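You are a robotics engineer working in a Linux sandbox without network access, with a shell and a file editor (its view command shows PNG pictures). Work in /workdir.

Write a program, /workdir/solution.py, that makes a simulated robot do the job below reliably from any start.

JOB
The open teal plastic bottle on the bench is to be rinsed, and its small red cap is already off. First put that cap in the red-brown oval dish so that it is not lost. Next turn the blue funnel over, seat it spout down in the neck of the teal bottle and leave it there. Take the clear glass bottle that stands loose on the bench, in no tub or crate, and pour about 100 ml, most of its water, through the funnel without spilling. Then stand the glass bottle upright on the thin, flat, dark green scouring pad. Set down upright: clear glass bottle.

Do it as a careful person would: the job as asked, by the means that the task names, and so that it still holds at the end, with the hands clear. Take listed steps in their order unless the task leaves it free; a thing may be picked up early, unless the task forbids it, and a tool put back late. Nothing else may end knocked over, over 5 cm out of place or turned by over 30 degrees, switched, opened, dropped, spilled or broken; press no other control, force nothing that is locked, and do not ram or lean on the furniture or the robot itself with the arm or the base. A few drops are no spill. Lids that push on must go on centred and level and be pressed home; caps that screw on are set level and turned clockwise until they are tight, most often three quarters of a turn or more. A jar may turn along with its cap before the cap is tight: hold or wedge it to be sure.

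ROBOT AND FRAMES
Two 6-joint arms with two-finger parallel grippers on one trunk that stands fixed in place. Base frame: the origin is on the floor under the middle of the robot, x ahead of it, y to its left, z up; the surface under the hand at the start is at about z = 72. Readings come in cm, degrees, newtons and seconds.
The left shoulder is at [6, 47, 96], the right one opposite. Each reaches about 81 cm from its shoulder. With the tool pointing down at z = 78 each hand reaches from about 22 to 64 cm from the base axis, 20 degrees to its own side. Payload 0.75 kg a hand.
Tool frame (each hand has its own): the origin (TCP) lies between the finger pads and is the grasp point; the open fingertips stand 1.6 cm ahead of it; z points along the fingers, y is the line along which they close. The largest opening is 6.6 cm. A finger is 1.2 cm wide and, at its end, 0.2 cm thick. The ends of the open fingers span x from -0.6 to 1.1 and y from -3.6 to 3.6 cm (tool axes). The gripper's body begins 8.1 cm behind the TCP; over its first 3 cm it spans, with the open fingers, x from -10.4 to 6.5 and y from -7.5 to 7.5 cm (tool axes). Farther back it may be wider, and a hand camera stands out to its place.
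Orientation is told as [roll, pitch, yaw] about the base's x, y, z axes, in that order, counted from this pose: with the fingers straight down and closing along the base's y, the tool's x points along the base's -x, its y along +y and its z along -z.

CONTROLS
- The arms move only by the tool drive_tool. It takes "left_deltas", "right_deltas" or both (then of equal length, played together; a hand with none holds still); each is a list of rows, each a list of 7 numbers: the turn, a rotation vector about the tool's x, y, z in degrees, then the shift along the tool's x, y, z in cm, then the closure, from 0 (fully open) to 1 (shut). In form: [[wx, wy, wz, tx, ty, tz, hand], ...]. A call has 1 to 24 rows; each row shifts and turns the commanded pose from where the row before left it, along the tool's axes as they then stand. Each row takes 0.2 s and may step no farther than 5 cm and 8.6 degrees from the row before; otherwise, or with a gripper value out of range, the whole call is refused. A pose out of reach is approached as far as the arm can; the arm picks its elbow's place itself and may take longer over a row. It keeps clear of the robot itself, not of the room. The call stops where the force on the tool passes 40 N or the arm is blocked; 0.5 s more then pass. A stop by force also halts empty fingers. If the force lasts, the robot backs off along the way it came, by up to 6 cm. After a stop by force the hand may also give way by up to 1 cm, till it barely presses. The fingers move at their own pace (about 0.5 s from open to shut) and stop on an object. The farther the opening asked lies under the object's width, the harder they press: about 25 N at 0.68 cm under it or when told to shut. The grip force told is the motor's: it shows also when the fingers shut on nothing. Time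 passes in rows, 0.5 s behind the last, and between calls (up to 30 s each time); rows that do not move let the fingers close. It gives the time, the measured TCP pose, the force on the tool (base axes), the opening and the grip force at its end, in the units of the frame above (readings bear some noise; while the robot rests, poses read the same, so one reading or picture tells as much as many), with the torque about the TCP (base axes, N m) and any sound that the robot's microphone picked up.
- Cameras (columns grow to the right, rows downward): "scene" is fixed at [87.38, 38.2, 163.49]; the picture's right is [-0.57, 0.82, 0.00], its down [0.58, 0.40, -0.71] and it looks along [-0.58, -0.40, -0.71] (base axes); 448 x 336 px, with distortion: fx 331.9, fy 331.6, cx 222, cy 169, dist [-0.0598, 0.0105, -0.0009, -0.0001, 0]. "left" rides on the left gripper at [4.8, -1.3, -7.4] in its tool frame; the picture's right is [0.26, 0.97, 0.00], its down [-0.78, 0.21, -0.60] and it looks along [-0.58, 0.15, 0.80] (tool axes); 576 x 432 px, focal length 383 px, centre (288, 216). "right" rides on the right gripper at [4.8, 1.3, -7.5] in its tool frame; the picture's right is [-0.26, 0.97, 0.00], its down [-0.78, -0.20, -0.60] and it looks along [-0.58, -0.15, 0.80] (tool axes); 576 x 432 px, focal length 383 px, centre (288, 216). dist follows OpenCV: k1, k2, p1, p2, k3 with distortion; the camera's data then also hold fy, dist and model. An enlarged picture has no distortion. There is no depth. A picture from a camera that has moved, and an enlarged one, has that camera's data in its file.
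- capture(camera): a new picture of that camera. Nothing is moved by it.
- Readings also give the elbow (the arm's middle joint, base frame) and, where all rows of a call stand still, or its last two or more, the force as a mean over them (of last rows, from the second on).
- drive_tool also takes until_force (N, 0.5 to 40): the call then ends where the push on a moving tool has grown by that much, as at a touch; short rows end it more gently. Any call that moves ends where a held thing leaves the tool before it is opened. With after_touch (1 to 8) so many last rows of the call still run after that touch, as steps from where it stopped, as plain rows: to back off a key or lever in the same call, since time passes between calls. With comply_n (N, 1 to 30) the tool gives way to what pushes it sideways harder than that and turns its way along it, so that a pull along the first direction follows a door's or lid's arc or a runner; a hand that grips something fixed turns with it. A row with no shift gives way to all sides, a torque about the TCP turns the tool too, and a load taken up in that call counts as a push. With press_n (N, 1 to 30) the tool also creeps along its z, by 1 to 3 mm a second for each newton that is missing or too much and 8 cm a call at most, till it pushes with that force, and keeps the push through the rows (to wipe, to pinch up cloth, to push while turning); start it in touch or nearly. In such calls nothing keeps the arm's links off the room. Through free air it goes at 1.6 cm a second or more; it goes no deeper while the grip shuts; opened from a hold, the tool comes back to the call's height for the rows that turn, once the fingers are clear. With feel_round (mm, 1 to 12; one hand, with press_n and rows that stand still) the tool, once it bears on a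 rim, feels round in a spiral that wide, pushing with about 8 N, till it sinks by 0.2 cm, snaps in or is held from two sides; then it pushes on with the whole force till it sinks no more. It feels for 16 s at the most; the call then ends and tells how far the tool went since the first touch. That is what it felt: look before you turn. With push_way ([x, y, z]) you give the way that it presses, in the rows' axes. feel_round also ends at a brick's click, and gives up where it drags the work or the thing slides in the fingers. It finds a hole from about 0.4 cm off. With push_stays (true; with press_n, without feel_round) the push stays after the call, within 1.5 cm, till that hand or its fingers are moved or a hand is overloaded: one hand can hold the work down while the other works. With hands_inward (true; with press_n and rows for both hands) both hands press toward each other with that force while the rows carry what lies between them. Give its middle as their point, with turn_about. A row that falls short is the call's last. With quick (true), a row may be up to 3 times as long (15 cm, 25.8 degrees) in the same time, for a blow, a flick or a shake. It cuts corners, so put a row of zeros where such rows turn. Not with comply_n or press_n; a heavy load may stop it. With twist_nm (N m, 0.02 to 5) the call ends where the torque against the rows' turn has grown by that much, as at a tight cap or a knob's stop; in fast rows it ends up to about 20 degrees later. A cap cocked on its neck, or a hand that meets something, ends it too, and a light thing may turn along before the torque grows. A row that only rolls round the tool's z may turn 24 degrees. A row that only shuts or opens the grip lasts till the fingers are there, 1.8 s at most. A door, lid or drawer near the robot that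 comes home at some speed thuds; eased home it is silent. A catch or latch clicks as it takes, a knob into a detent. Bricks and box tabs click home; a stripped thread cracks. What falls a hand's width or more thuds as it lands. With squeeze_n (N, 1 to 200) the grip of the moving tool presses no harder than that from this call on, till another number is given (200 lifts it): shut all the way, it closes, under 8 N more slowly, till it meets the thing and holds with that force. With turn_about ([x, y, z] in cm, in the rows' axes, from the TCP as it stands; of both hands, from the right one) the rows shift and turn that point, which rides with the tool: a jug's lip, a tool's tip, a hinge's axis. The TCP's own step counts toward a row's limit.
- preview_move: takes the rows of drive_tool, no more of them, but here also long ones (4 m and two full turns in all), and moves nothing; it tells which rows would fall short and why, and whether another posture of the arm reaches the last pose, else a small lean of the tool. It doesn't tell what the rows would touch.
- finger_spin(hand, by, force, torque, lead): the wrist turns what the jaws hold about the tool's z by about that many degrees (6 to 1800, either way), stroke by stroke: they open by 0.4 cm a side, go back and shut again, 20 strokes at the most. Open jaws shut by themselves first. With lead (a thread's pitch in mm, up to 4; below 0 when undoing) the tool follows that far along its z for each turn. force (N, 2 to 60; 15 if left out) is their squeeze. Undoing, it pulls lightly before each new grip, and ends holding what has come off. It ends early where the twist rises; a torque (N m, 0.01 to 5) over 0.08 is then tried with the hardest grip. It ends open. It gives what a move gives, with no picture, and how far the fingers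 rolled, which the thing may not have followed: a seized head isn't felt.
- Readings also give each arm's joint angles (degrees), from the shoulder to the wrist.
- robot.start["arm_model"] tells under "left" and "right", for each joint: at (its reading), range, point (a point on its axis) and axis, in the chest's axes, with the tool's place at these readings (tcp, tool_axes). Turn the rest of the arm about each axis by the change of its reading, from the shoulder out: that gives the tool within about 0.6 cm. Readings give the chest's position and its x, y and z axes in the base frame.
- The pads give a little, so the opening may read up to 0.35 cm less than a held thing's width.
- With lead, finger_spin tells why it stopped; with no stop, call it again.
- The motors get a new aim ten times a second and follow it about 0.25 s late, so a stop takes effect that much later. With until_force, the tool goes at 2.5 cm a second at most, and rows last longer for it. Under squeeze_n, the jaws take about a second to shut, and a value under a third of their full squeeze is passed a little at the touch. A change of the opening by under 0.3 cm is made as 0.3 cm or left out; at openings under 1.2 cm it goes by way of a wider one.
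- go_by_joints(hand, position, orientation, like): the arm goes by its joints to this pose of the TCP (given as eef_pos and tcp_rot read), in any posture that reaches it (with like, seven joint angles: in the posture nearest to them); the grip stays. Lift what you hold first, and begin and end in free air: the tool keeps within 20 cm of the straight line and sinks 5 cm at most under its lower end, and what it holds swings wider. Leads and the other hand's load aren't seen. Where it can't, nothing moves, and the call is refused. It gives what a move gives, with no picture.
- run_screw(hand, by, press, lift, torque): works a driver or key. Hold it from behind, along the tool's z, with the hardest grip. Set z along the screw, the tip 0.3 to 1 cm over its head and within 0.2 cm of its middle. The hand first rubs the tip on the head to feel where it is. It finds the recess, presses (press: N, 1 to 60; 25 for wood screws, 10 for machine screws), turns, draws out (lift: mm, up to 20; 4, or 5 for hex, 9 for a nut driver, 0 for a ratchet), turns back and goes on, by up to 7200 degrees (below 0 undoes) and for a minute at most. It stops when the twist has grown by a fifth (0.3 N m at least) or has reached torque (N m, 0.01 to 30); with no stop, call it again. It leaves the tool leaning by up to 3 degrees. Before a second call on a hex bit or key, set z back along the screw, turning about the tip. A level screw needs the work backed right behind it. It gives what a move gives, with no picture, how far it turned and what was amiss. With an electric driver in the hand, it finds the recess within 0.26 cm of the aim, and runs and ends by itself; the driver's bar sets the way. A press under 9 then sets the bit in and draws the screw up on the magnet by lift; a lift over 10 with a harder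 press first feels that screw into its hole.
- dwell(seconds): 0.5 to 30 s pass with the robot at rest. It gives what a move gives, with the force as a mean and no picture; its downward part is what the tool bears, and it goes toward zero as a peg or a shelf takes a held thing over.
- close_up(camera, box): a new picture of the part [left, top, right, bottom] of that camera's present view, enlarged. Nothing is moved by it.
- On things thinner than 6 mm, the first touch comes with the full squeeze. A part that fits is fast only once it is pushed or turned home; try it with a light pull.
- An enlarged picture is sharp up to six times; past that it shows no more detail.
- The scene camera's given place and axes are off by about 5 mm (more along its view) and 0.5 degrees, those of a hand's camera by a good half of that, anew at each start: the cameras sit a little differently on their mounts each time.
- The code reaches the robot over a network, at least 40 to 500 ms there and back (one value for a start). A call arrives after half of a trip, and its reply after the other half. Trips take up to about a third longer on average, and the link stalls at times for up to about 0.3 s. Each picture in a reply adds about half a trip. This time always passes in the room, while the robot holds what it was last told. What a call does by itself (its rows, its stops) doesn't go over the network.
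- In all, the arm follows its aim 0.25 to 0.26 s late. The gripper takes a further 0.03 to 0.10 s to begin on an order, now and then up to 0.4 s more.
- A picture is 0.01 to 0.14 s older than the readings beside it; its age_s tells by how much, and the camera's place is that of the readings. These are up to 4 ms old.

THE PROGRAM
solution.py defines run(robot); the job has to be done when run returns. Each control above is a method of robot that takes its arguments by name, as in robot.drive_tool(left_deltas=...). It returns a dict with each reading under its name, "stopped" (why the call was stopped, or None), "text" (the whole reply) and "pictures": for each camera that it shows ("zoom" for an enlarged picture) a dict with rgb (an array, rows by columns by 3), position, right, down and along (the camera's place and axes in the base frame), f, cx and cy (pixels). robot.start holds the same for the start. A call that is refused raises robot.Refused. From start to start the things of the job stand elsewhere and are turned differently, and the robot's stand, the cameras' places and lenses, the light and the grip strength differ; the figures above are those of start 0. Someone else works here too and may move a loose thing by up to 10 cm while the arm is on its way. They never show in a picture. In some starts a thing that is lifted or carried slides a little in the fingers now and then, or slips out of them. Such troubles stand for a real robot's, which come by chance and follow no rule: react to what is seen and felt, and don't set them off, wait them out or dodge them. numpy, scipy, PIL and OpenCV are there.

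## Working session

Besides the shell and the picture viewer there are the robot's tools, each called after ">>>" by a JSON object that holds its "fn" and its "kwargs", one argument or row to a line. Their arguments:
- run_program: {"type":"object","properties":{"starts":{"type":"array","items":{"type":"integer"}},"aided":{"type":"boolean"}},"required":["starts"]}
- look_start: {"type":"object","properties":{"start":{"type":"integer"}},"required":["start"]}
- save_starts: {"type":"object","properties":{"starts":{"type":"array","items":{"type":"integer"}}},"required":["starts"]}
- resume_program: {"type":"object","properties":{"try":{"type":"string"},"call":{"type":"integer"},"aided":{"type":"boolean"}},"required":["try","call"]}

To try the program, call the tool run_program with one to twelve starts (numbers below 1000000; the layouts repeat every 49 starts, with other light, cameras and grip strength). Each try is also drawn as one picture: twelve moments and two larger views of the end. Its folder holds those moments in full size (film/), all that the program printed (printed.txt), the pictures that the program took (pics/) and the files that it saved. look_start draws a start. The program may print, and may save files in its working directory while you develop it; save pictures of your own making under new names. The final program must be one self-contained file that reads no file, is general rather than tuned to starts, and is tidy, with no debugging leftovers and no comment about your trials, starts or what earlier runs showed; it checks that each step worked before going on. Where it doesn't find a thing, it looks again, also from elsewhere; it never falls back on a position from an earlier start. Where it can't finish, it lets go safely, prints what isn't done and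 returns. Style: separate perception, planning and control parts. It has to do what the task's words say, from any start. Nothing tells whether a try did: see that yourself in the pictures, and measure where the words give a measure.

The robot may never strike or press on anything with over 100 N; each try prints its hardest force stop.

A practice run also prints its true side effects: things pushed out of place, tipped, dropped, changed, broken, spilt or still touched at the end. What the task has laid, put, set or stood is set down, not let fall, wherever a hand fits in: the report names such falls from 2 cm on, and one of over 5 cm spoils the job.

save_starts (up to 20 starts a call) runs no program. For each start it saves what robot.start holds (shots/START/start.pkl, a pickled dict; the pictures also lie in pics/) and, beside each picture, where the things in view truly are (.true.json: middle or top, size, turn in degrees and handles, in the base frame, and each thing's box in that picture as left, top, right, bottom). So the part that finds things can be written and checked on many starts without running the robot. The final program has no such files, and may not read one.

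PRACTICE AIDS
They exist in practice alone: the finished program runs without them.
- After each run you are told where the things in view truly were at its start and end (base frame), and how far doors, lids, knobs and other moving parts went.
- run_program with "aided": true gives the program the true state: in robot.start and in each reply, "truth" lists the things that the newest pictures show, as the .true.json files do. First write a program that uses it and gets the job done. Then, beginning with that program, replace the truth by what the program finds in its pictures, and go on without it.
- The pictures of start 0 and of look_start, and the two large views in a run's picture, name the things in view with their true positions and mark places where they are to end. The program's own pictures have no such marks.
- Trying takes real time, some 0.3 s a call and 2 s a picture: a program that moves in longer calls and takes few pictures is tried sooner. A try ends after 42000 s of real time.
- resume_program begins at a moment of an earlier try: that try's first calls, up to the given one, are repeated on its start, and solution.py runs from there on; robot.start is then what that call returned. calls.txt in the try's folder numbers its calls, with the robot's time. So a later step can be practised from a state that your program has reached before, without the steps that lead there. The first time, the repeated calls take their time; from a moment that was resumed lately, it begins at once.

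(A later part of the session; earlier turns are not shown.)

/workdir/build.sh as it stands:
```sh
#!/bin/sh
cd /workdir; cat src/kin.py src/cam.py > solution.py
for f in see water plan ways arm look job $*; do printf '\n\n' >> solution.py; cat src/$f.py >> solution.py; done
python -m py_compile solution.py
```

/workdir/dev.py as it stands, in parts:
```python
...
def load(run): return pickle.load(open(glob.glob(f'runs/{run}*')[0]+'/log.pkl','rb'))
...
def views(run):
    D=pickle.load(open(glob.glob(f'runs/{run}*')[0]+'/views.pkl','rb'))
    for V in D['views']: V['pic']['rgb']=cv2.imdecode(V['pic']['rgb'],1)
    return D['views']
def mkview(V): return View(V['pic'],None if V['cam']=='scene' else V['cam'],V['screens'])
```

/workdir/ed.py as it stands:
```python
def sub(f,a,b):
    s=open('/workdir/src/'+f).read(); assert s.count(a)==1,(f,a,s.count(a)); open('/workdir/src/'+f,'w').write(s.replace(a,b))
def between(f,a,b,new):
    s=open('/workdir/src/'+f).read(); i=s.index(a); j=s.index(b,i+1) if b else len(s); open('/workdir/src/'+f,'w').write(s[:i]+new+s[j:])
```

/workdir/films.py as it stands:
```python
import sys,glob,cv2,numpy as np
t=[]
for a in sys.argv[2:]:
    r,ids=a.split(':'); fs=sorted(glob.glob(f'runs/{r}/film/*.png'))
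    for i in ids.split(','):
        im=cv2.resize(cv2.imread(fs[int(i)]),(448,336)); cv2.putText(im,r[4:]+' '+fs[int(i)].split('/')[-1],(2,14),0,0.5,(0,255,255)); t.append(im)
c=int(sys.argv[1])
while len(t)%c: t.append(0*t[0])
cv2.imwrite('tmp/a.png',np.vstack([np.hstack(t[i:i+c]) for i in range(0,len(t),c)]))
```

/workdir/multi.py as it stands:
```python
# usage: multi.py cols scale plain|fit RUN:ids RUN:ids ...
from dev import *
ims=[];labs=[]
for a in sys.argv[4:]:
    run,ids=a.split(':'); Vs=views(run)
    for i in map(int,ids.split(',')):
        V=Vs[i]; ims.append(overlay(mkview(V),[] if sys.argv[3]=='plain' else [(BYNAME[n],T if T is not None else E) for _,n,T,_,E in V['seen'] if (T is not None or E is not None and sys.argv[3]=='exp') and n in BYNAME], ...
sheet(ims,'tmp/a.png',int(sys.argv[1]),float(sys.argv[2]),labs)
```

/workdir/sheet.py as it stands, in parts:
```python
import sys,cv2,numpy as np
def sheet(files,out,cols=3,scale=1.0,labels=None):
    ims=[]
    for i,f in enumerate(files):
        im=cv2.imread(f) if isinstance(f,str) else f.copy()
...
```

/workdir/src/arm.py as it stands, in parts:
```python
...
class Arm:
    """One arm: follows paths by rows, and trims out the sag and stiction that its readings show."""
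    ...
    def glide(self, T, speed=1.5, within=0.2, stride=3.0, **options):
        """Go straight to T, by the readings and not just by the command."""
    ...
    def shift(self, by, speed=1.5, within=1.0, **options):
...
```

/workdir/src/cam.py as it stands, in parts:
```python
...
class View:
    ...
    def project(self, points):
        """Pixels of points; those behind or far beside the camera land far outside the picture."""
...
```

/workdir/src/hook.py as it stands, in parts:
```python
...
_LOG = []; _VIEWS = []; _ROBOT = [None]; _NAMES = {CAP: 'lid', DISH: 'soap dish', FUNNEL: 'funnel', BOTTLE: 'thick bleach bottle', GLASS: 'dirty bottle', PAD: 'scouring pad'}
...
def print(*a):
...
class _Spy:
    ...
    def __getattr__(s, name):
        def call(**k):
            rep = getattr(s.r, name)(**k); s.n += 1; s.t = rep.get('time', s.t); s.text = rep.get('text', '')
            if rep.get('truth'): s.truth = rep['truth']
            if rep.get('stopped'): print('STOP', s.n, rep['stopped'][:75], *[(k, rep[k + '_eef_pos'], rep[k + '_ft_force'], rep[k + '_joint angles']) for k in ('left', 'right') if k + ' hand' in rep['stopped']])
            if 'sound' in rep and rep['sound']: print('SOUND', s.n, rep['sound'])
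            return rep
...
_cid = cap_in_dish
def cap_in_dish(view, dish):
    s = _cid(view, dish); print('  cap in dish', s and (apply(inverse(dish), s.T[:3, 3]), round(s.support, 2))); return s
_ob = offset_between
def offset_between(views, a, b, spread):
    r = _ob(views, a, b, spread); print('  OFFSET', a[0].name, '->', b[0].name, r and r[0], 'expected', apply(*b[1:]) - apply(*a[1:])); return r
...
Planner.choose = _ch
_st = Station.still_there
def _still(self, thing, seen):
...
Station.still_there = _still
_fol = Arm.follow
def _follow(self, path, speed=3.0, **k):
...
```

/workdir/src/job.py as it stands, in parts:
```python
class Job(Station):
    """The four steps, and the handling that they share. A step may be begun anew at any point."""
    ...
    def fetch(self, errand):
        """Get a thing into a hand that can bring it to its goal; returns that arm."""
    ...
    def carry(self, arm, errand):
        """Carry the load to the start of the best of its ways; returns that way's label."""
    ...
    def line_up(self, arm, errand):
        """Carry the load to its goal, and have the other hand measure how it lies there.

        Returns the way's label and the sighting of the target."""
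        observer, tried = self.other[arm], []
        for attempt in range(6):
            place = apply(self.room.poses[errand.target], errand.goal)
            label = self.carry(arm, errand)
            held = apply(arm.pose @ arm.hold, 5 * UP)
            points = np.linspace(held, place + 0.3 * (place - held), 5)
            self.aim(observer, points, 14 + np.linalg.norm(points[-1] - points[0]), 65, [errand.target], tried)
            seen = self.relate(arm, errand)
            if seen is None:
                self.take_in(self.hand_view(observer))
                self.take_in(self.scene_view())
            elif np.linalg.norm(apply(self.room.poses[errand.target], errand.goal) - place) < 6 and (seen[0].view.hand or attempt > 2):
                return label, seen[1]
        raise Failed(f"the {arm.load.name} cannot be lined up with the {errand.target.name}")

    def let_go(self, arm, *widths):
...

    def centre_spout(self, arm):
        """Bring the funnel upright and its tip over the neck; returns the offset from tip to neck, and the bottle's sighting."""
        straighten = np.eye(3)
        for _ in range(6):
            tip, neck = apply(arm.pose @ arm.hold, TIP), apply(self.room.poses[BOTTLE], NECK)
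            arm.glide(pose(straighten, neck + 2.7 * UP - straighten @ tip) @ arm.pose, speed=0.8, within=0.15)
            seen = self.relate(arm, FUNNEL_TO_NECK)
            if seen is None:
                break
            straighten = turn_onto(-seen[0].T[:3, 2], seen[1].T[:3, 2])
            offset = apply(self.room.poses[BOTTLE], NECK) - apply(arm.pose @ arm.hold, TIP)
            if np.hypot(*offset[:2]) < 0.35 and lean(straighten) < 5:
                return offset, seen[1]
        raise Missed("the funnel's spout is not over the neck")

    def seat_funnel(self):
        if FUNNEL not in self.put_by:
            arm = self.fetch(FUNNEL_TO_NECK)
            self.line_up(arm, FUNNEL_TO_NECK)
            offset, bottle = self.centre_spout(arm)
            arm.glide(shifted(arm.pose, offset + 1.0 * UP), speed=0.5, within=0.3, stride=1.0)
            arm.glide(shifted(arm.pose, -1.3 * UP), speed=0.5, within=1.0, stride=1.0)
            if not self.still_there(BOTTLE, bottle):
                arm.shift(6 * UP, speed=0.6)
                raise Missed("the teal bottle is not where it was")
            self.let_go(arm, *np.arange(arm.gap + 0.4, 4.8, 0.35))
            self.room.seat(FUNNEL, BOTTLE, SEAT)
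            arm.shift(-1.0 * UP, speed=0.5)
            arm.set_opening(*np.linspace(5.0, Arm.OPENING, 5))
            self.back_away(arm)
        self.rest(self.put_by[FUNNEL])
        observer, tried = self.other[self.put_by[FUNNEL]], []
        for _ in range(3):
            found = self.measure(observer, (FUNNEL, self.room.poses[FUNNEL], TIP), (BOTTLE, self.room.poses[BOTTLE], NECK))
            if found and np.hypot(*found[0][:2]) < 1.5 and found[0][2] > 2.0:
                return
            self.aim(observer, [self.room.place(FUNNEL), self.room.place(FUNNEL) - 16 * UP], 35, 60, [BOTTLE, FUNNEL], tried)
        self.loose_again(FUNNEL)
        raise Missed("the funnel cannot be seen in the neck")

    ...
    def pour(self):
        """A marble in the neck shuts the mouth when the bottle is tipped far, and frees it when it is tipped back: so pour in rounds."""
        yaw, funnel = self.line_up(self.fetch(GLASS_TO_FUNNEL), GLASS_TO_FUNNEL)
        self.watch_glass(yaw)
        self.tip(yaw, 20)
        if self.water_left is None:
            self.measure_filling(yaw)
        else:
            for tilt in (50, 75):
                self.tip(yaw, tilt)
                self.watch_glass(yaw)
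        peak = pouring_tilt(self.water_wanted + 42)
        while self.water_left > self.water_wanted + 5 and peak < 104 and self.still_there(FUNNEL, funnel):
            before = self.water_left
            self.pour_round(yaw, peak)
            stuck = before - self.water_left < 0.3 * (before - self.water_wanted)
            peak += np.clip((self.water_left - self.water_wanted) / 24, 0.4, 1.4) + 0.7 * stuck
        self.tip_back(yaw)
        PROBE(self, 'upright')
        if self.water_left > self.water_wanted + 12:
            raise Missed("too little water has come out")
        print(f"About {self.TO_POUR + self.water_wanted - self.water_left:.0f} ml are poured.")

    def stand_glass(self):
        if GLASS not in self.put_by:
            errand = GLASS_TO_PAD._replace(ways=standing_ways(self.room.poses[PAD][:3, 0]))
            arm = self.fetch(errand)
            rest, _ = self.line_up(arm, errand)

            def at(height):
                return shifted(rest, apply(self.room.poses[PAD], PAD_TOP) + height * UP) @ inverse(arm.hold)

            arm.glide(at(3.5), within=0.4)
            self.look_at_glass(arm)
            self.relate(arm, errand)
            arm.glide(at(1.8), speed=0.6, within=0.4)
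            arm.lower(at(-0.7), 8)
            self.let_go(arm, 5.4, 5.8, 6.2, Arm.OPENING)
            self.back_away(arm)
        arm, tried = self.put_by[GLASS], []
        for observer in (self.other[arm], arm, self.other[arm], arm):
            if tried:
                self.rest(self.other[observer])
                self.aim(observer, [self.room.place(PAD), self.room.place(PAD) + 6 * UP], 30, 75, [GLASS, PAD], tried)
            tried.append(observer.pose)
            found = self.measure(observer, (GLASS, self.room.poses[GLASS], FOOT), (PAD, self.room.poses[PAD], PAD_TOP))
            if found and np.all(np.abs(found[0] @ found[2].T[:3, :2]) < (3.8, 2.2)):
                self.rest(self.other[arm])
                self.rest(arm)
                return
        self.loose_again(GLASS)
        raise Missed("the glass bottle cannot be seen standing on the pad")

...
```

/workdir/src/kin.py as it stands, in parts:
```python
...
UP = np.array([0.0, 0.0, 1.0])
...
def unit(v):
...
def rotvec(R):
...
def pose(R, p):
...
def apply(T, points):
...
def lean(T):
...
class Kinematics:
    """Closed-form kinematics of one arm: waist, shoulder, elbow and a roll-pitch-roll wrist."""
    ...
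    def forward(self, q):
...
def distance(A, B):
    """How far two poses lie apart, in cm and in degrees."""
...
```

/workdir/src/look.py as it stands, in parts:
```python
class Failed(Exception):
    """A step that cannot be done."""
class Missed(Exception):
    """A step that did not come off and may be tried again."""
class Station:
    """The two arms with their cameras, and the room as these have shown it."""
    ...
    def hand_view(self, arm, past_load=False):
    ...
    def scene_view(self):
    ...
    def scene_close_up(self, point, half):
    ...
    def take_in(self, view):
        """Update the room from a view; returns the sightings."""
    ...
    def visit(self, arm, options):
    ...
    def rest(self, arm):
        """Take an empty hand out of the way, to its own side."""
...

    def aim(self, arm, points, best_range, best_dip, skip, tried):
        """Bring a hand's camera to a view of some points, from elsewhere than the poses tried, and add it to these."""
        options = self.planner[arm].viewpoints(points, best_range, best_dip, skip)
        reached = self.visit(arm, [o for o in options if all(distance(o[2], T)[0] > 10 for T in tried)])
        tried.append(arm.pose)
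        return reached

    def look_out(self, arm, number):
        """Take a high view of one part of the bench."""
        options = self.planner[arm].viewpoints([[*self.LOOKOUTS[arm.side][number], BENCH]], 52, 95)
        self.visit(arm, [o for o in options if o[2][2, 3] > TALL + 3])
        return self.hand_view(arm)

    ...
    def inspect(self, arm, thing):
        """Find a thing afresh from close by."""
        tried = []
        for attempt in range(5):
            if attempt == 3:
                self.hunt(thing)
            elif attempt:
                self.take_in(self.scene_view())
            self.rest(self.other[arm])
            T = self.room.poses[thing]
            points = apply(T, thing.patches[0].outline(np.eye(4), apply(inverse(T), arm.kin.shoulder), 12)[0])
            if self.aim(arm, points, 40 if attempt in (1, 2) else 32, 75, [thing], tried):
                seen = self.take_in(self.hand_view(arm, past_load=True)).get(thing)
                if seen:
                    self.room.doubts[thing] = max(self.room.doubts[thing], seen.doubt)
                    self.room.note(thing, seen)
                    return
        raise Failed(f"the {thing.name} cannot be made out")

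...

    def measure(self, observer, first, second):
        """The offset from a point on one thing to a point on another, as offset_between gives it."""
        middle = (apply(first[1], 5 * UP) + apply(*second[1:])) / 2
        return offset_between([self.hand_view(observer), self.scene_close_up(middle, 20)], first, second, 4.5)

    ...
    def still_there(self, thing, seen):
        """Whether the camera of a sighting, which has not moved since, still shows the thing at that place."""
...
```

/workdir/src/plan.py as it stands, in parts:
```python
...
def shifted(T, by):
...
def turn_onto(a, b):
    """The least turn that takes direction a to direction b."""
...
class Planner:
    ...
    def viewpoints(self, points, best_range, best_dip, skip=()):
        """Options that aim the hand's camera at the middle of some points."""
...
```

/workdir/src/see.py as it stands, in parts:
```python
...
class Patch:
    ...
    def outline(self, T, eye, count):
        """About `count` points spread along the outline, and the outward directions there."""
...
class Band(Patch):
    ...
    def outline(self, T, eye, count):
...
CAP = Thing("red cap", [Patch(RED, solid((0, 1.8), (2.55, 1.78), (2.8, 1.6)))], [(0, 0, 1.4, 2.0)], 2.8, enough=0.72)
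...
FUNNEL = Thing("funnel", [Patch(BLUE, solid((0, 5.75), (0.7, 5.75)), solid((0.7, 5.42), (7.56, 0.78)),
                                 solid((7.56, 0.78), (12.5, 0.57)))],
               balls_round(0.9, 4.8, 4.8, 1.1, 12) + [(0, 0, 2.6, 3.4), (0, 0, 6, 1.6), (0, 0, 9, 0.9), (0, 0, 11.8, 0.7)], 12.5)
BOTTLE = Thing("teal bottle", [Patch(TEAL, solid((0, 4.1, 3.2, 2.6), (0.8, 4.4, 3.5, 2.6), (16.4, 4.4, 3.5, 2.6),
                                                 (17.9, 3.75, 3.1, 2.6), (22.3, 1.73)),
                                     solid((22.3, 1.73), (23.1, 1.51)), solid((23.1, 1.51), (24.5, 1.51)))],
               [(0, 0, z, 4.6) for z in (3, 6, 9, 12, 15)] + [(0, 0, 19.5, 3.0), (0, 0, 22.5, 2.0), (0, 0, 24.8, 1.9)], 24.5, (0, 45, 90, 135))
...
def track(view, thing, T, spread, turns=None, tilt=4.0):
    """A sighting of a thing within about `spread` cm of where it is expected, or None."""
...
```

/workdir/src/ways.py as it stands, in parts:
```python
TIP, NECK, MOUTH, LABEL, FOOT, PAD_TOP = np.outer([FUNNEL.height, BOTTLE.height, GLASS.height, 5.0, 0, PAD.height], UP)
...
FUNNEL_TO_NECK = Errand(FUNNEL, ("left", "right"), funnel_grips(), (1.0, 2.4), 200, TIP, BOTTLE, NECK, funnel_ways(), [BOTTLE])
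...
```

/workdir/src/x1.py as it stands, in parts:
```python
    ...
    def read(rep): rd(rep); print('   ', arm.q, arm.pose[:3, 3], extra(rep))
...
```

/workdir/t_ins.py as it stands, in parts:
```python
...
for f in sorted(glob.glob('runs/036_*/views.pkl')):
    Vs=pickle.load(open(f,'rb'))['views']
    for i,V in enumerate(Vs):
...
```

View /workdir/tmp/a.png

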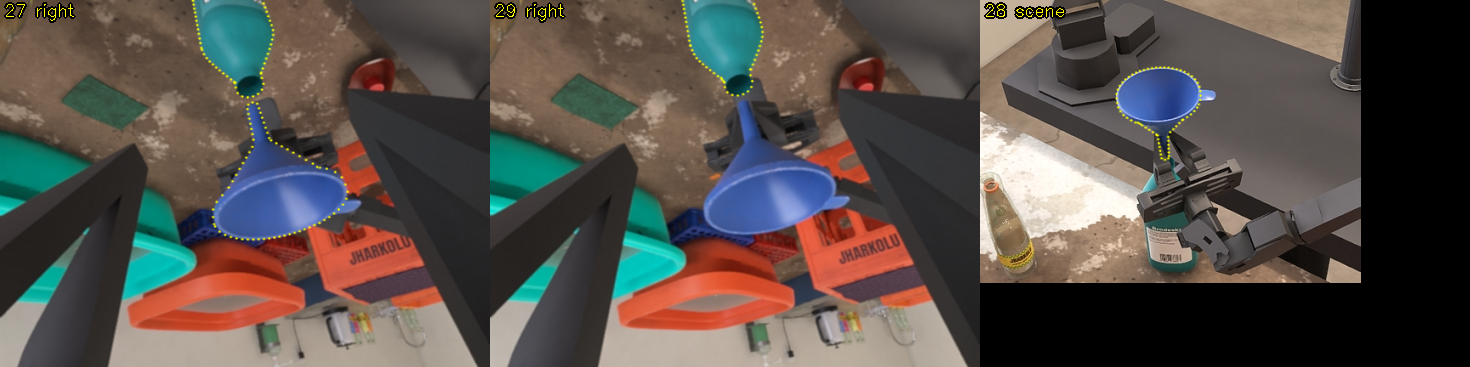

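```bash
cd /workdir && sed -i "s/Vs=pickle.load(open(f,'rb'))\['views'\]$/Vs=views(f.split('\/')[1])/" t_ins.py && python t_ins.py
```

```text
036_start100 before [ 0.    0.   -2.49] moved (array([-0.28, -0.15, -2.83]), array([-0.16, -0.13, -2.83]), np.float64(0.77)) bottle [ 0.04  0.05 -0.1 ]
036_start101 before [ 0.06  0.16 -3.17] moved (array([-0.09, -0.08, -3.37]), array([-0.08, -0.18, -3.38]), np.float64(0.73)) bottle [0.01 0.02 0.02]
036_start104 before [ 0.6   0.54 -3.43] moved (array([ 0.05,  0.  , -2.87]), array([ 0.11,  0.07, -2.87]), np.float64(0.7)) bottle [-0.17 -0.09  0.19]
036_start105 before [-0.03  0.03 -2.81] moved (array([ 0.14,  0.41, -0.54]), array([ 0.05,  0.24, -0.54]), np.float64(0.79)) bottle [-0.13 -0.29  0.14]
036_start106 before [-0.19 -0.47 -2.43] moved (array([-0.09, -0.22, -3.03]), array([-0.04, -0.11, -3.02]), np.float64(0.77)) bottle [ 0.07  0.13 -0.15]
036_start107 before [ 0.21  0.11 -2.7 ] moved (array([ 0.14,  0.02, -2.96]), array([ 0.12,  0.04, -2.96]), np.float64(0.74)) bottle [-0.03 -0.03  0.04]
036_start109 before [-0.07 -0.42 -2.23] moved (array([-0.04, -0.69, -2.56]), array([-0.07, -0.48, -2.58]), np.float64(0.85)) bottle [ 0.01  0.06 -0.11]
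036_start111 before [ 0.03  0.16 -2.74] moved (array([ 0.09,  0.26, -2.97]), array([ 0.25,  0.06, -2.98]), np.float64(0.91)) bottle [ 0.   -0.07  0.01]
036_start116 before [-0.12 -0.25 -2.39] moved (array([-0.16, -0.03, -3.17]), array([-0.03, -0.05, -3.18]), np.float64(0.74)) bottle [-0.03 -0.05  0.02]
036_start127 before [-0.05  0.12 -3.04] moved (array([ 0.07,  0.06, -3.21]), array([ 0.22,  0.13, -3.21]), np.float64(0.75)) bottle [0.05 0.04 0.08]
036_start138 before [ 0.34 -0.3  -3.04] moved (array([ 0.03, -0.13, -3.4 ]), array([ 0.  ,  0.02, -3.4 ]), np.float64(0.9)) bottle [-0.07  0.11  0.06]
```

View /workdir/tmp/a.png

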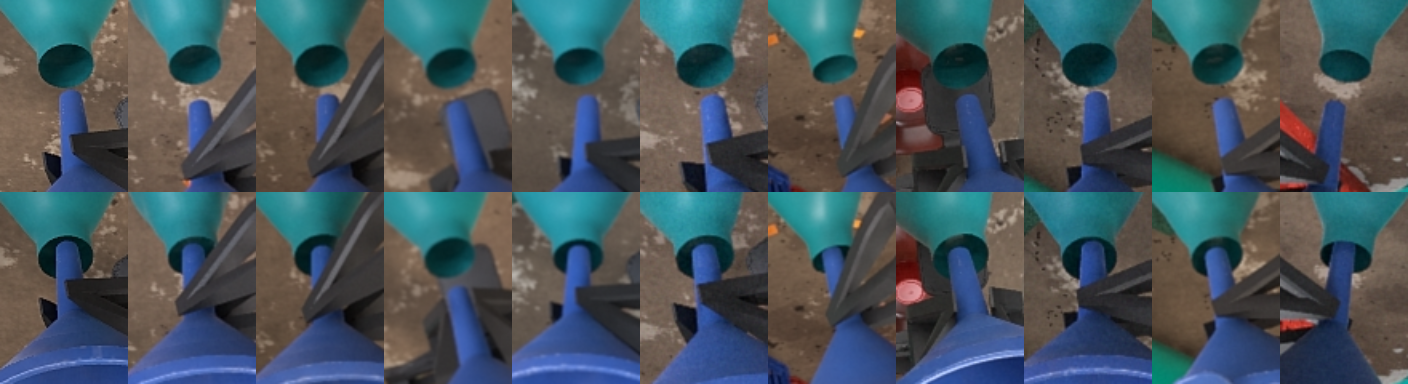

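```bash
cd /workdir && python - <<'E'
from ed import *
between('see.py','def offset_between','def cap_in_dish','''Offset = namedtuple("Offset", "vector pairs")


def offset_between(views, first, second, spread):
    """From a point on one thing to a point on another, each given as (thing, expected pose, point), by the views that show both.

    A camera's own error cancels in this. Returns the offset with each such view's two sightings, or None."""
    weight, total, pairs = np.zeros((3, 3)), np.zeros(3), []
    for view in views:
        a, b = (track(view, thing, T, spread, tilt=6.0) for thing, T, _ in (first, second))
        if a and b:
            start, end = apply(a.T, first[2]), apply(b.T, second[2])
            ray = unit(end - view.eye)
            W = np.eye(3) - (1 - (5 / b.range) ** 2) * np.outer(ray, ray)
            weight, total = weight + W, total + W @ (end - start)
            pairs.append((a, b))
    return Offset(np.linalg.solve(weight, total), pairs) if pairs else None


def parallax(offset):
    """The widest angle between the views that went into an offset."""
    rays = np.array([unit(seen.T[:3, 3] - seen.view.eye) for seen, _ in offset.pairs])
    return np.degrees(np.arccos(min(np.abs(rays @ rays.T).min(), 1.0)))


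''')
between('look.py','''    def aim(''','''    def look_out''','''    def aim(self, arm, points, best_range, best_dip, skip, tried, apart=10):
        """Bring a hand's camera to a view of some points, `apart` cm or more from the poses tried, and add it to these."""
        options = self.planner[arm].viewpoints(points, best_range, best_dip, skip)
        reached = self.visit(arm, [o for o in options if all(distance(o[2], T)[0] > apart for T in tried)])
        tried.append(arm.pose)
        return reached

''')
between('look.py','''    def measure(''',None,'''    def measure(self, observer, first, second, earlier=()):
        """The offset from a point on one thing to a point on another, as offset_between gives it."""
        middle = (apply(first[1], 5 * UP) + apply(*second[1:])) / 2
        return offset_between([self.hand_view(observer), self.scene_close_up(middle, 20), *earlier], first, second, 4.5)

    def observe(self, arm, errand, tried, apart=10):
        """Bring the other hand to a view of the load and its goal."""
        held, place = apply(arm.pose @ arm.hold, 5 * UP), apply(self.room.poses[errand.target], errand.goal)
        points = np.linspace(held, place + 0.3 * (place - held), 5)
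        return self.aim(self.other[arm], points, 14 + np.linalg.norm(points[-1] - points[0]), 65, [errand.target], tried, apart)

    def relate(self, arm, errand, earlier=()):
        """Measure with the other hand from the load to its goal, and put the target there in the room; returns the offset or None."""
        held, there = arm.pose @ arm.hold, self.room.poses[errand.target]
        offset = self.measure(self.other[arm], (arm.load, held, errand.point), (errand.target, there, errand.goal), earlier)
        if offset:
            self.room.shift(errand.target, apply(held, errand.point) + offset.vector - apply(there, errand.goal))
        return offset

    def seen_again(self, thing, seen, within, moved=0.0):
        """Whether the camera of a sighting, which has stood still since, shows the thing at that place, or `moved` from it."""
        T = shifted(seen.T, moved)
        again = track(self.hand_view(seen.view.hand) if seen.view.hand else self.scene_view(), thing, T, 1.0)
        return again is not None and distance(again.T, T)[0] < within * max(seen.range / 35, 1.0)
''')
between('job.py','''        observer, tried = self.other[arm], []
        for attempt in range(6):''','''        raise Failed(f"the {arm.load.name} cannot be lined''','''        tried = []
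        for attempt in range(6):
            place = apply(self.room.poses[errand.target], errand.goal)
            label = self.carry(arm, errand)
            self.observe(arm, errand, tried)
            offset = self.relate(arm, errand)
            if offset is None:
                self.take_in(self.hand_view(self.other[arm]))
                self.take_in(self.scene_view())
            elif np.linalg.norm(apply(self.room.poses[errand.target], errand.goal) - place) < 6:
                if offset.pairs[0][1].view.hand or attempt > 2:
                    return label, offset.pairs[0][1]
''')
between('job.py','''    def centre_spout''','''            self.let_go(arm, *np.arange(''','''    def centre_spout(self, arm):
        """Bring the funnel upright and its tip over the neck; returns the offset that is left."""
        straighten = np.eye(3)
        for _ in range(6):
            tip, neck = apply(arm.pose @ arm.hold, TIP), apply(self.room.poses[BOTTLE], NECK)
            arm.glide(pose(straighten, neck + 3.5 * UP - straighten @ tip) @ arm.pose, speed=0.8, within=0.15)
            offset = self.relate(arm, FUNNEL_TO_NECK)
            if offset is None:
                break
            funnel, bottle = offset.pairs[0]
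            straighten = turn_onto(-funnel.T[:3, 2], bottle.T[:3, 2])
            if np.hypot(*offset.vector[:2]) < 0.5 and lean(straighten) < 5:
                return offset
        raise Missed("the funnel's spout is not over the neck")

    def insert_spout(self, arm):
        """Lower the spout into the neck. One view alone tells depth too poorly for that, so others are added as needed."""
        offset, tried = self.centre_spout(arm), [self.other[arm].pose]
        while parallax(offset) < 30 and len(tried) < 4 and self.observe(arm, FUNNEL_TO_NECK, tried, 18):
            offset = self.relate(arm, FUNNEL_TO_NECK, [seen.view for seen, _ in offset.pairs if seen.view.hand])
            if offset is None or offset.pairs[0][0].view.hand and distance(offset.pairs[0][0].view.frame, tried[-1] @ self.other[arm].mount)[0] > 2:
                raise Missed("the funnel's spout cannot be seen over the neck")
        above, (funnel, bottle) = arm.pose, offset.pairs[0]
        arm.glide(shifted(above, offset.vector + 2.8 * UP), speed=0.5, within=0.15)
        arm.glide(shifted(above, offset.vector + 0.2 * UP), speed=0.5, within=0.3, stride=1.0)
        if not (self.seen_again(FUNNEL, funnel, 0.85, (arm.pose - above)[:3, 3]) and self.seen_again(BOTTLE, bottle, 1.5)):
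            arm.glide(shifted(above, 2 * UP), speed=0.6, within=1.0)
            raise Missed("the funnel's spout has not gone into the neck")

    def seat_funnel(self):
        if FUNNEL not in self.put_by:
            arm = self.fetch(FUNNEL_TO_NECK)
            self.line_up(arm, FUNNEL_TO_NECK)
            self.insert_spout(arm)
''')
sub('job.py','arm.shift(-1.0 * UP, speed=0.5)','arm.shift(-1.5 * UP, speed=0.5)')
sub('job.py','if found and np.hypot(*found[0][:2]) < 1.5 and found[0][2] > 2.0:','if found and np.hypot(*found.vector[:2]) < 1.5 and found.vector[2] > 2.0:')
sub('job.py','np.abs(found[0] @ found[2].T[:3, :2])','np.abs(found.vector @ found.pairs[0][1].T[:3, :2])')
sub('job.py','self.still_there(FUNNEL, funnel)','self.seen_again(FUNNEL, funnel, 1.6)')
s=open('src/hook.py').read()
a=s.index('_st = Station.still_there'); b=s.index('_fol = Arm.follow')
s=s[:a]+'''_st = Station.seen_again
def _still(self, thing, *a):
    r = _st(self, thing, *a); print('  still there', r, a[1:]); return r
Station.seen_again = _still
'''+s[b:]
s=s.replace("            if rep.get('truth'): s.truth","            if name == 'drive_tool':\n                d = 'left' if 'left_deltas' in k else 'right'; _LOG.append((s.n, d, rep[d + '_joint angles'], rep[d + '_ft_force'], rep[d + '_ft_torque'], rep['stopped'], len(k[d + '_deltas']), rep[d + '_finger_gap']))\n            if rep.get('truth'): s.truth")
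open('src/hook.py','w').write(s)
E
./build.sh hook && python rehearse.py 7,13
```

```text
 7 ok  337s llr   (11)
13 ok  321s llr   (11)
bad 0
```

```bash
cd /workdir && python - <<'E'
from ed import *
between('job.py','''            offset = self.relate(arm, FUNNEL_TO_NECK, [seen.view''','''        above, (funnel''','''            offset = self.relate(arm, FUNNEL_TO_NECK, [seen.view for seen, _ in offset.pairs]) or offset
''')
sub('look.py','''        again = track(self.hand_view(seen.view.hand) if seen.view.hand else self.scene_view(), thing, T, 1.0)
''','''        again = track(self.hand_view(seen.view.hand) if seen.view.hand else self.scene_close_up(T[:3, 3], 28), thing, T, 1.0)
''')
E
./build.sh hook
```

```text
(no output)
```

>>> {"fn": "run_program", "kwargs": {
  "starts": [101,102,105,127],
  "aided": true
}}

```text
start 101: the program ran to its end; ended at 344 s after 164 calls; force stops 16, the hardest at 40 N; side effects: none; picture: runs/037_start101/film.png
truly, at the start (base frame, cm): 
truly, at the end (base frame, cm): 
The right arm stopped: stopped in row 5 (right hand): the force on the tool passed its lim
The right arm stopped: stopped in row 5 (right hand): the force on the tool passed its lim
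The right arm stopped: stopped in row 4 (right hand): the force on the tool passed its lim
The right arm stopped: stopped in row 4 (right hand): the force on the tool passed its lim
The right arm stopped: stopped in row 3 (right hand): the force on the tool passed its lim
The right arm stopped: stopped in row 4 (right hand): the force on the tool passed its lim
The right arm stopped: stopped in row 4 (right hand): the force on the tool passed its lim
The right arm stopped: stopped in row 7 (right hand): the force on the tool passed its lim
The right arm stopped: stopped in row 7 (right hand): the force on the tool passed its lim
Not done: pour 100 ml through the funnel; stand the glass bottle on the pad.

start 102: the program ran to its end; ended at 500 s after 257 calls; force stops 1, the hardest at 40 N; side effects: none; picture: runs/037_start102/film.png
truly, at the start (base frame, cm): 
truly, at the end (base frame, cm): 
The left arm stopped: stopped in row 1 (left hand): the force on the tool passed its limit
About 96 ml are poured.
The job is done.

start 105: the program ran to its end; ended at 362 s after 218 calls; force stops 0; side effects: none; picture: runs/037_start105/film.png
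truly, at the start (base frame, cm): lid middle [32.0, 5.0, 73.4], turned -90.0 degrees; soap dish middle [26.7, 29.0, 73.5], turned -124.0 degrees; funnel middle [48.6, 17.5, 78.2], turned 155.0 degrees; thick bleach bottle middle [28.7, -10.6, 85.1], turned -61.0 degrees; dirty bottle middle [44.4, -32.6, 83.4], turned 165.0 degrees; scouring pad middle [61.1, -13.6, 72.3], its own corners [[57.5, -6.5, 72.3], [55.7, -18.8, 72.3], [64.4, -20.7, 72.5], [66.1, -8.3, 72.3]], 100% lying open
truly, at the end (base frame, cm): 
About 99 ml are poured.
The job is done.

start 127: the program ran to its end; ended at 459 s after 233 calls; force stops 2, the hardest at 40 N; side effects: none; picture: runs/037_start127/film.png
truly, at the start (base frame, cm): lid middle [32.0, 15.0, 73.4], turned -90.0 degrees; soap dish middle [24.3, 38.8, 73.5], turned -81.0 degrees; funnel middle [57.6, 22.7, 78.2], turned 26.0 degrees; thick bleach bottle middle [50.0, -5.8, 85.1], turned -113.0 degrees; dirty bottle middle [44.2, -26.5, 83.4], turned 173.0 degrees; scouring pad middle [61.1, -3.6, 72.3], its own corners [[57.5, 3.5, 72.3], [55.7, -8.8, 72.3], [64.4, -10.7, 72.5], [66.1, 1.7, 72.3]], 100% lying open; clean bottle middle [57.5, -51.6, 84.2], turned 9.0 degrees; clean bottle middle [59.6, -44.7, 84.2], turned 128.0 degrees
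truly, at the end (base frame, cm): 
About 99 ml are poured.
The right arm stopped: stopped in row 1 (right hand): the force on the tool passed its lim
Trying again: there is no way to bring the glass bottle to the scouring pad.
Trying again: there is no way to bring the glass bottle to the scouring pad.
Trying again: there is no way to bring the glass bottle to the scouring pad.
Trying again: there is no way to bring the glass bottle to the scouring pad.
Trying again: there is no way to bring the glass bottle to the scouring pad.
Trying again: there is no way to bring the glass bottle to the scouring pad.
Not done: stand the glass bottle on the pad.
```

```bash
cd /workdir && grep -h "STOP" runs/037_*/trace.txt | grep -v "changed by" | sed 's/stopped in//; s/: the force on the tool passed its limit at//' | cut -c1-170 | awk 'NR<5||NR>14'; cat > t_force.py <<'E'
from dev import *
import glob
np.set_printoptions(precision=2,suppress=True,linewidth=200)
START=pickle.load(open('shots/0/start.pkl','rb'))
KIN={s:Kinematics(START['arm_model'][s],np.array(START['chest position'])) for s in ('left','right')}
def jac(kin,q):
    T=kin.forward(q); J=np.zeros((6,6))
    for j in range(6):
        d=np.zeros(6); d[j]=0.01; U=kin.forward(q+d); J[:3,j]=(U[:3,3]-T[:3,3])/100/np.radians(0.01); J[3:,j]=rotvec(U[:3,:3]@T[:3,:3].T)/0.01
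    return J
if __name__=='__main__':
  for f in sorted(glob.glob('runs/037_*/views.pkl')):
    L=pickle.load(open(f,'rb'))['extra']
    for side in KIN:
        rows=[(jac(KIN[side],np.array(l[2])[Kinematics.JOINTS]).T@np.r_[l[3],l[4]],np.linalg.norm(l[3]),l[2][3]) for l in L if l[1]==side and l[7]>6]
        t=np.array([r[0] for r in rows]); print(f[5:17],side,len(t),'tau 5%',np.percentile(t,5,0),'95%',np.percentile(t,95,0),'F max',max(r[1:] for r in rows))
E
python t_force.py
```

```text
STOP 134  row 5 (right hand) 40 ('right', [57.14, -11.16, 111.89], [-27.1, -8.6, -13.8], [20.4, 32.3, 0.0, 54.7, -117.7, -63.4, 104.4])
STOP 136  row 5 (right hand) 40 ('right', [56.85, -11.39, 118.9], [-0.6, 0.8, -1.0], [19.7, 33.7, 0.0, 41.0, -118.5, -68.7, 115.2])
STOP 138  row 5 (right hand) 40 ('right', [56.94, -10.48, 113.58], [-27.5, -9.7, -15.5], [20.7, 34.1, 0.0, 48.9, -118.2, -66.2, 111.6])
STOP 140  row 5 (right hand) 40 ('right', [56.96, -10.67, 119.93], [-1.9, -0.7, -2.0], [20.5, 37.5, 0.0, 31.6, -121.3, -71.5, 121.0])
STOP 156  row 7 (right hand) 40 ('right', [55.84, -15.21, 96.05], [-24.2, -9.2, -5.2], [15.2, 43.8, 0.0, 62.6, -114.2, -75.4, 84.0])
STOP 157  row 6 (right hand) 40 ('right', [56.03, -15.29, 96.26], [-10.7, -3.2, -2.9], [14.8, 43.8, 0.0, 62.9, -112.7, -75.3, 82.8])
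STOP 34  row 1 (left hand) 40  ('left', [31.93, -0.2, 73.66], [-1.9, 3.1, -0.1], [66.3, 53.0, 0.0, 69.9, -17.0, 55.7, -88.9])
STOP 220  row 1 (right hand) 40 ('right', [59.02, -5.05, 82.82], [2.8, 0.5, -3.7], [27.6, 56.7, 0.0, 69.1, -79.8, -39.9, 58.8])
STOP 221  row 6 (right hand) 40 ('right', [58.81, -5.25, 82.31], [-3.3, -1.9, -2.1], [27.6, 56.7, 0.0, 69.8, -80.0, -39.8, 59.4])
037_start101 left 40 tau 5% [-1.98 -3.39 -4.37 -0.83 -3.11 -0.09] 95% [2.1  5.2  5.41 1.   3.66 0.1 ] F max (np.float64(21.59930554439193), 78.6)
037_start101 right 26 tau 5% [-3.   -0.95 -4.95 -1.53 -3.08 -0.09] 95% [2.57 2.97 5.21 1.32 3.36 0.05] F max (np.float64(23.837994882120434), 58.6)
037_start102 left 78 tau 5% [ -1.72 -10.97  -5.75  -0.61  -3.96  -0.12] 95% [3.04 5.31 5.44 1.15 4.14 0.1 ] F max (np.float64(40.29962778984441), 69.5)
037_start102 right 26 tau 5% [-1.79 -1.69 -4.3  -0.93 -2.87 -0.07] 95% [1.95 4.39 4.9  0.75 3.22 0.05] F max (np.float64(22.536414976655003), 58.0)
037_start105 left 49 tau 5% [-2.08 -3.2  -3.6  -0.49 -2.92 -0.06] 95% [0.8  5.12 5.01 0.88 3.48 0.07] F max (np.float64(20.529003872570144), 57.1)
037_start105 right 29 tau 5% [-1.87 -2.27 -3.42 -0.88 -1.69 -0.07] 95% [0.95 4.18 4.   1.13 3.14 0.06] F max (np.float64(20.56137154958297), 82.1)
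037_start127 left 44 tau 5% [-1.37 -3.51 -4.46 -0.3  -2.83 -0.09] 95% [0.9  6.02 6.04 0.48 4.13 0.07] F max (np.float64(29.63545174280291), 50.2)
037_start127 right 26 tau 5% [-2.61 -0.46 -4.77 -1.02 -3.87 -0.07] 95% [3.19 4.54 5.27 1.38 3.66 0.07] F max (np.float64(25.19622987670973), 76.3)
```

```bash
cd /workdir && for f in runs/03[167]_*/trace.txt; do echo -n "${f:5:12} "; grep -A3 -m1 "close_in .* red cap" $f | grep track | sed 's/.*cap: //; s/ax.*sup/sup/; s/vis.*//' | tr '\n' ' '; grep -B1 -m1 "close_in .* red cap" $f | head -1 | cut -c8-60; done | awk '!s[$2$3$4]++' | cut -c1-170; python multi.py 4 0.6 fit 036_start102:10,11 036_start105:10,11
```

```text
031_start107 [31.64 -0.36 71.07] sup 0.90  [31.71 -0.26 71.29] sup 0.97  left 10.9 [  40.   40.   88.   52.   56. -112.] [ 4.6
031_start108 [37.15  0.17 70.22] sup 0.94  [36.71 -0.18 71.05] sup 0.92  left 7.6 [ 53.  36.  80.   7.  50. -26.] [11.5 42.7 1
031_start110 [32.25 -0.05 71.67] sup 0.94  [32.32 -0.07 71.89] sup 0.84  left 5.9 [60. 45. 62.  0. 73.  0.] [ 9.8 39.1 10.8 11
031_start111 031_start112 [32.17  0.49 71.87] sup 0.99  [32.21  0.35 72.14] sup 0.97  left 6.1 [61. 44. 64.  0. 72. 16.] [ 6.  40.9 10.8 11
031_start116 [27.36  9.85 71.29] sup 0.94  [27.23  9.85 71.64] sup 0.97  left 5.7 [ 60.  26.  97.   0.  57. -15.] [ 9.7 46.  1
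031_start127 [32.29 16.12 71.59] sup 0.78  [32.24 15.74 71.89] sup 0.78  left 7.0 [ 50.  21. 105.  -0.  54.   5.] [14.2 46.  1
031_start138 [37.57  0.06 71.26] sup 0.90  [37.79  0.02 71.34] sup 0.91  left 6.9 [58. 36. 80. -4. 49. 16.] [15.5 43.2 10.4 13
036_start100 [33.3   4.97 70.81] sup 0.97  [32.7   4.97 71.31] sup 0.98  left 6.1 [58. 38. 75.  0. 67. -2.] [ 6.1 43.  10.8 10
036_start101 [32.13  5.91 70.68] sup 1.00  [32.18  5.83 71.3 ] sup 0.96  left 6.4 [ 58.  35.  81.   0.  64. -47.] [ 6.2 43.6 1
036_start102 [31.91 -0.02 69.69] sup 1.00  [31.97  0.09 70.63] sup 0.99  left 7.5 [ 68.  43.  67. -16.  68. -91.] [ 5.9 40.  1
036_start104 [33.2   0.92 71.89] sup 0.97  [32.99  0.71 71.93] sup 1.00  left 11.0 [ 76.  42.  76. -33.  66. 105.] [ 8.1 41.3 
036_start105 [32.13  7.66 71.42] sup 0.91  [32.49  7.25 71.72] sup 0.86  left 6.2 [56. 30. 89. -0. 61. -4.] [ 8.8 46.  10.8 10
036_start106 [27.35  9.94 71.32] sup 0.97  [27.24  9.93 71.82] sup 0.94  left 6.2 [61. 26. 97.  0. 57. 16.] [ 9.9 46.  10.8  6
036_start107 [32.08 -0.35 70.47] sup 0.98  [32.09 -0.28 70.96] sup 0.99  left 7.5 [46. 38. 84. 36. 55. 86.] [ 5.8 46.   9.7 13
036_start109 [32.08 10.17 71.48] sup 0.91  [32.21 10.17 71.7 ] sup 0.89  left 6.0 [55. 29. 91.  0. 60. -5.] [11.9 46.  10.8 10
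036_start111 [36.88 -1.34 70.98] sup 0.91  [36.97 -0.58 72.55] sup 0.93  left 12.0 [45. 36. 87. 36. 47. 97.] [ 6.7 46.   9.7 1
036_start116 [27.35  9.93 71.49] sup 0.98  [27.22  9.94 71.78] sup 0.90  left 5.7 [60. 25. 97.  0. 57.  0.] [ 9.5 46.  10.8  6
036_start127 [32.56 16.17 70.93] sup 1.00  [32.22 15.7  71.8 ] sup 0.98  left 6.4 [49. 35. 83.  1. 77.  4.] [ 8.6 46.  10.6 13
036_start138 [37.43  1.02 70.36] sup 1.00  [37.56  0.86 70.52] sup 0.96  left 6.8 [  69.   35.   90.  -36.   43. -102.] [18.1 
037_start101 [32.15  5.92 70.86] sup 0.99  [32.14  5.82 71.31] sup 0.96  left 6.4 [ 58.  35.  81.  -0.  64. -47.] [ 6.2 43.5 1
037_start102 [31.92 -0.04 69.81] sup 0.96  [31.96  0.07 70.64] sup 0.99  left 7.5 [ 68.  43.  67. -16.  68. -91.] [ 5.9 39.9 1
037_start105 [32.11  7.65 71.47] sup 0.88  [32.52  7.21 71.66] sup 0.87  left 6.3 [56. 30. 89.  0. 61. -4.] [ 8.8 46.  10.8 10
037_start127 [32.54 16.13 70.96] sup 1.00  [32.24 15.73 71.79] sup 0.97  left 6.4 [49. 34. 84.  1. 77.  4.] [ 8.6 46.  10.6 13
```

View /workdir/tmp/a.png

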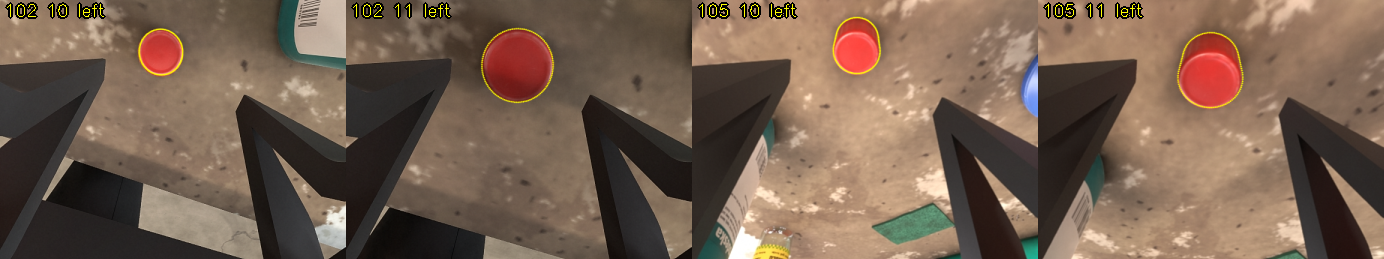

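```bash
cd /workdir && cat > src/x1.py <<'E'
def _run(robot):
    job = Job(robot)
    t = [t for t in robot.start['truth'] if t['name'] == 'lid']
    print(' ', t)
    job.rest(job.left)
    found = job.take_in(job.scene_view())
    for half in (3, 3): v = job.scene_close_up(apply(found[CAP].T, UP), half); track(v, CAP, found[CAP].T, 1.0)
E
./build.sh hook x1
```

```text
(no output)
```

>>> {"fn": "run_program", "kwargs": {
  "starts": [102,105,127],
  "aided": true
}}

```text
start 102: the program ran to its end; ended at 3 s after 3 calls; force stops 0; side effects: none; picture: runs/038_start102/film.png
truly, at the start (base frame, cm): 
truly, at the end (base frame, cm):

start 105: the program ran to its end; ended at 5 s after 4 calls; force stops 0; side effects: none; picture: runs/038_start105/film.png
truly, at the start (base frame, cm): lid middle [32.0, 5.0, 73.4], turned -90.0 degrees; soap dish middle [26.7, 29.0, 73.5], turned -124.0 degrees; funnel middle [48.6, 17.5, 78.2], turned 155.0 degrees; thick bleach bottle middle [28.7, -10.6, 85.1], turned -61.0 degrees; dirty bottle middle [44.4, -32.6, 83.4], turned 165.0 degrees; scouring pad middle [61.1, -13.6, 72.3], its own corners [[57.5, -6.5, 72.3], [55.7, -18.8, 72.3], [64.4, -20.7, 72.5], [66.1, -8.3, 72.3]], 100% lying open
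truly, at the end (base frame, cm):

start 127: the program crashed; ended at 4 s after 2 calls; force stops 0; side effects: none; picture: runs/038_start127/film.png
truly, at the start (base frame, cm): lid middle [32.0, 15.0, 73.4], turned -90.0 degrees; soap dish middle [24.3, 38.8, 73.5], turned -81.0 degrees; funnel middle [57.6, 22.7, 78.2], turned 26.0 degrees; thick bleach bottle middle [50.0, -5.8, 85.1], turned -113.0 degrees; dirty bottle middle [44.2, -26.5, 83.4], turned 173.0 degrees; scouring pad middle [61.1, -3.6, 72.3], its own corners [[57.5, 3.5, 72.3], [55.7, -8.8, 72.3], [64.4, -10.7, 72.5], [66.1, 1.7, 72.3]], 100% lying open; clean bottle middle [57.5, -51.6, 84.2], turned 9.0 degrees; clean bottle middle [59.6, -44.7, 84.2], turned 128.0 degrees
truly, at the end (base frame, cm): 
Traceback (most recent call last):
  File "solution.py", line 1679, in run
    _run(_ROBOT[0]); job = _JOB[0]
    ~~~~^^^^^^^^^^^
  File "solution.py", line 1695, in _run
    for half in (3, 3): v = job.scene_close_up(apply(found[CAP].T, UP), half); track(v, CAP, found[CAP].T, 1.0)
                                                     ~~~~~^^^^^
KeyError: <<run_path>.Thing object at 0x7f71491a4440>
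```

```bash
cd /workdir && ./build.sh hook; grep -h "red cap\|lid" runs/038_*/trace.txt | cut -c1-250; cat > t_cap2.py <<'E'
from dev import *
ims=[]
for r in ('038_start102','038_start105','038_start127'):
    V=views(r)[-1]; v=mkview(V); T=V['seen'][-1][2]; u,w=v.project(apply(T,1.4*UP)).astype(int)
    big=cv2.resize(v.rgb,None,fx=5,fy=5,interpolation=cv2.INTER_CUBIC)
    for p in (v.project(CAP.patches[0].outline(T,v.eye,50)[0])+0.5)*5: cv2.circle(big,tuple(p.astype(int)),1,(255,255,0),-1)
    ims.append(big[5*(w-45):5*(w+45),5*(u-45):5*(u+45)]); print(v.f,np.linalg.norm(v.eye-T[:3,3]))
cv2.imwrite('tmp/a.png',np.hstack(ims)[...,::-1])
E
python t_cap2.py; python - <<'E'
import pickle,glob
for f in sorted(glob.glob('/workdir/runs/037_*/views.pkl')):
    print(sorted({round(l[7],1) for l in pickle.load(open(f,'rb'))['extra'] if 2.8<l[7]<4 and l[0]<60}))
E
```

```text
  v3 c1 scene spot red cap: [33.46 -0.29 71.91] ax [ 0. -0.  1.] sup 0.95 vis 1.00 
  v4 c2 scene track red cap: [32.52 -0.73 70.88] ax [ 0.01 -0.01  1.  ] sup 0.89 vis 1.00 
  v5 c3 scene track red cap: [32.7  -0.64 71.08] ax [ 0.02 -0.01  1.  ] sup 0.88 vis 1.00 
  [{'name': 'lid', 'centre': [32.0, 5.0, 73.4], 'size': [3.6, 3.6, 2.8], 'yaw': -90.0, 'tilt': 0, 'foot_top_z': [72.0, 74.8]}]
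  v3 c2 scene spot red cap: [33.22  4.9  71.86] ax [0. 0. 1.] sup 0.87 vis 1.00 err [ 1.22 -0.1 ]
  v4 c3 scene track red cap: [32.61  4.57 70.89] ax [0.07 0.02 1.  ] sup 0.93 vis 1.00 
  v5 c4 scene track red cap: [32.81  4.68 71.3 ] ax [0.09 0.03 1.  ] sup 0.91 vis 1.00 
  [{'name': 'lid', 'centre': [32.0, 15.0, 73.4], 'size': [3.6, 3.6, 2.8], 'yaw': -90.0, 'tilt': 0, 'foot_top_z': [72.0, 74.8]}]
1875.5 114.24284133071407
1792.6 115.34154127865382
418.0 191.77103569457833
[3.4]
[]
[3.4]
[3.4]
```

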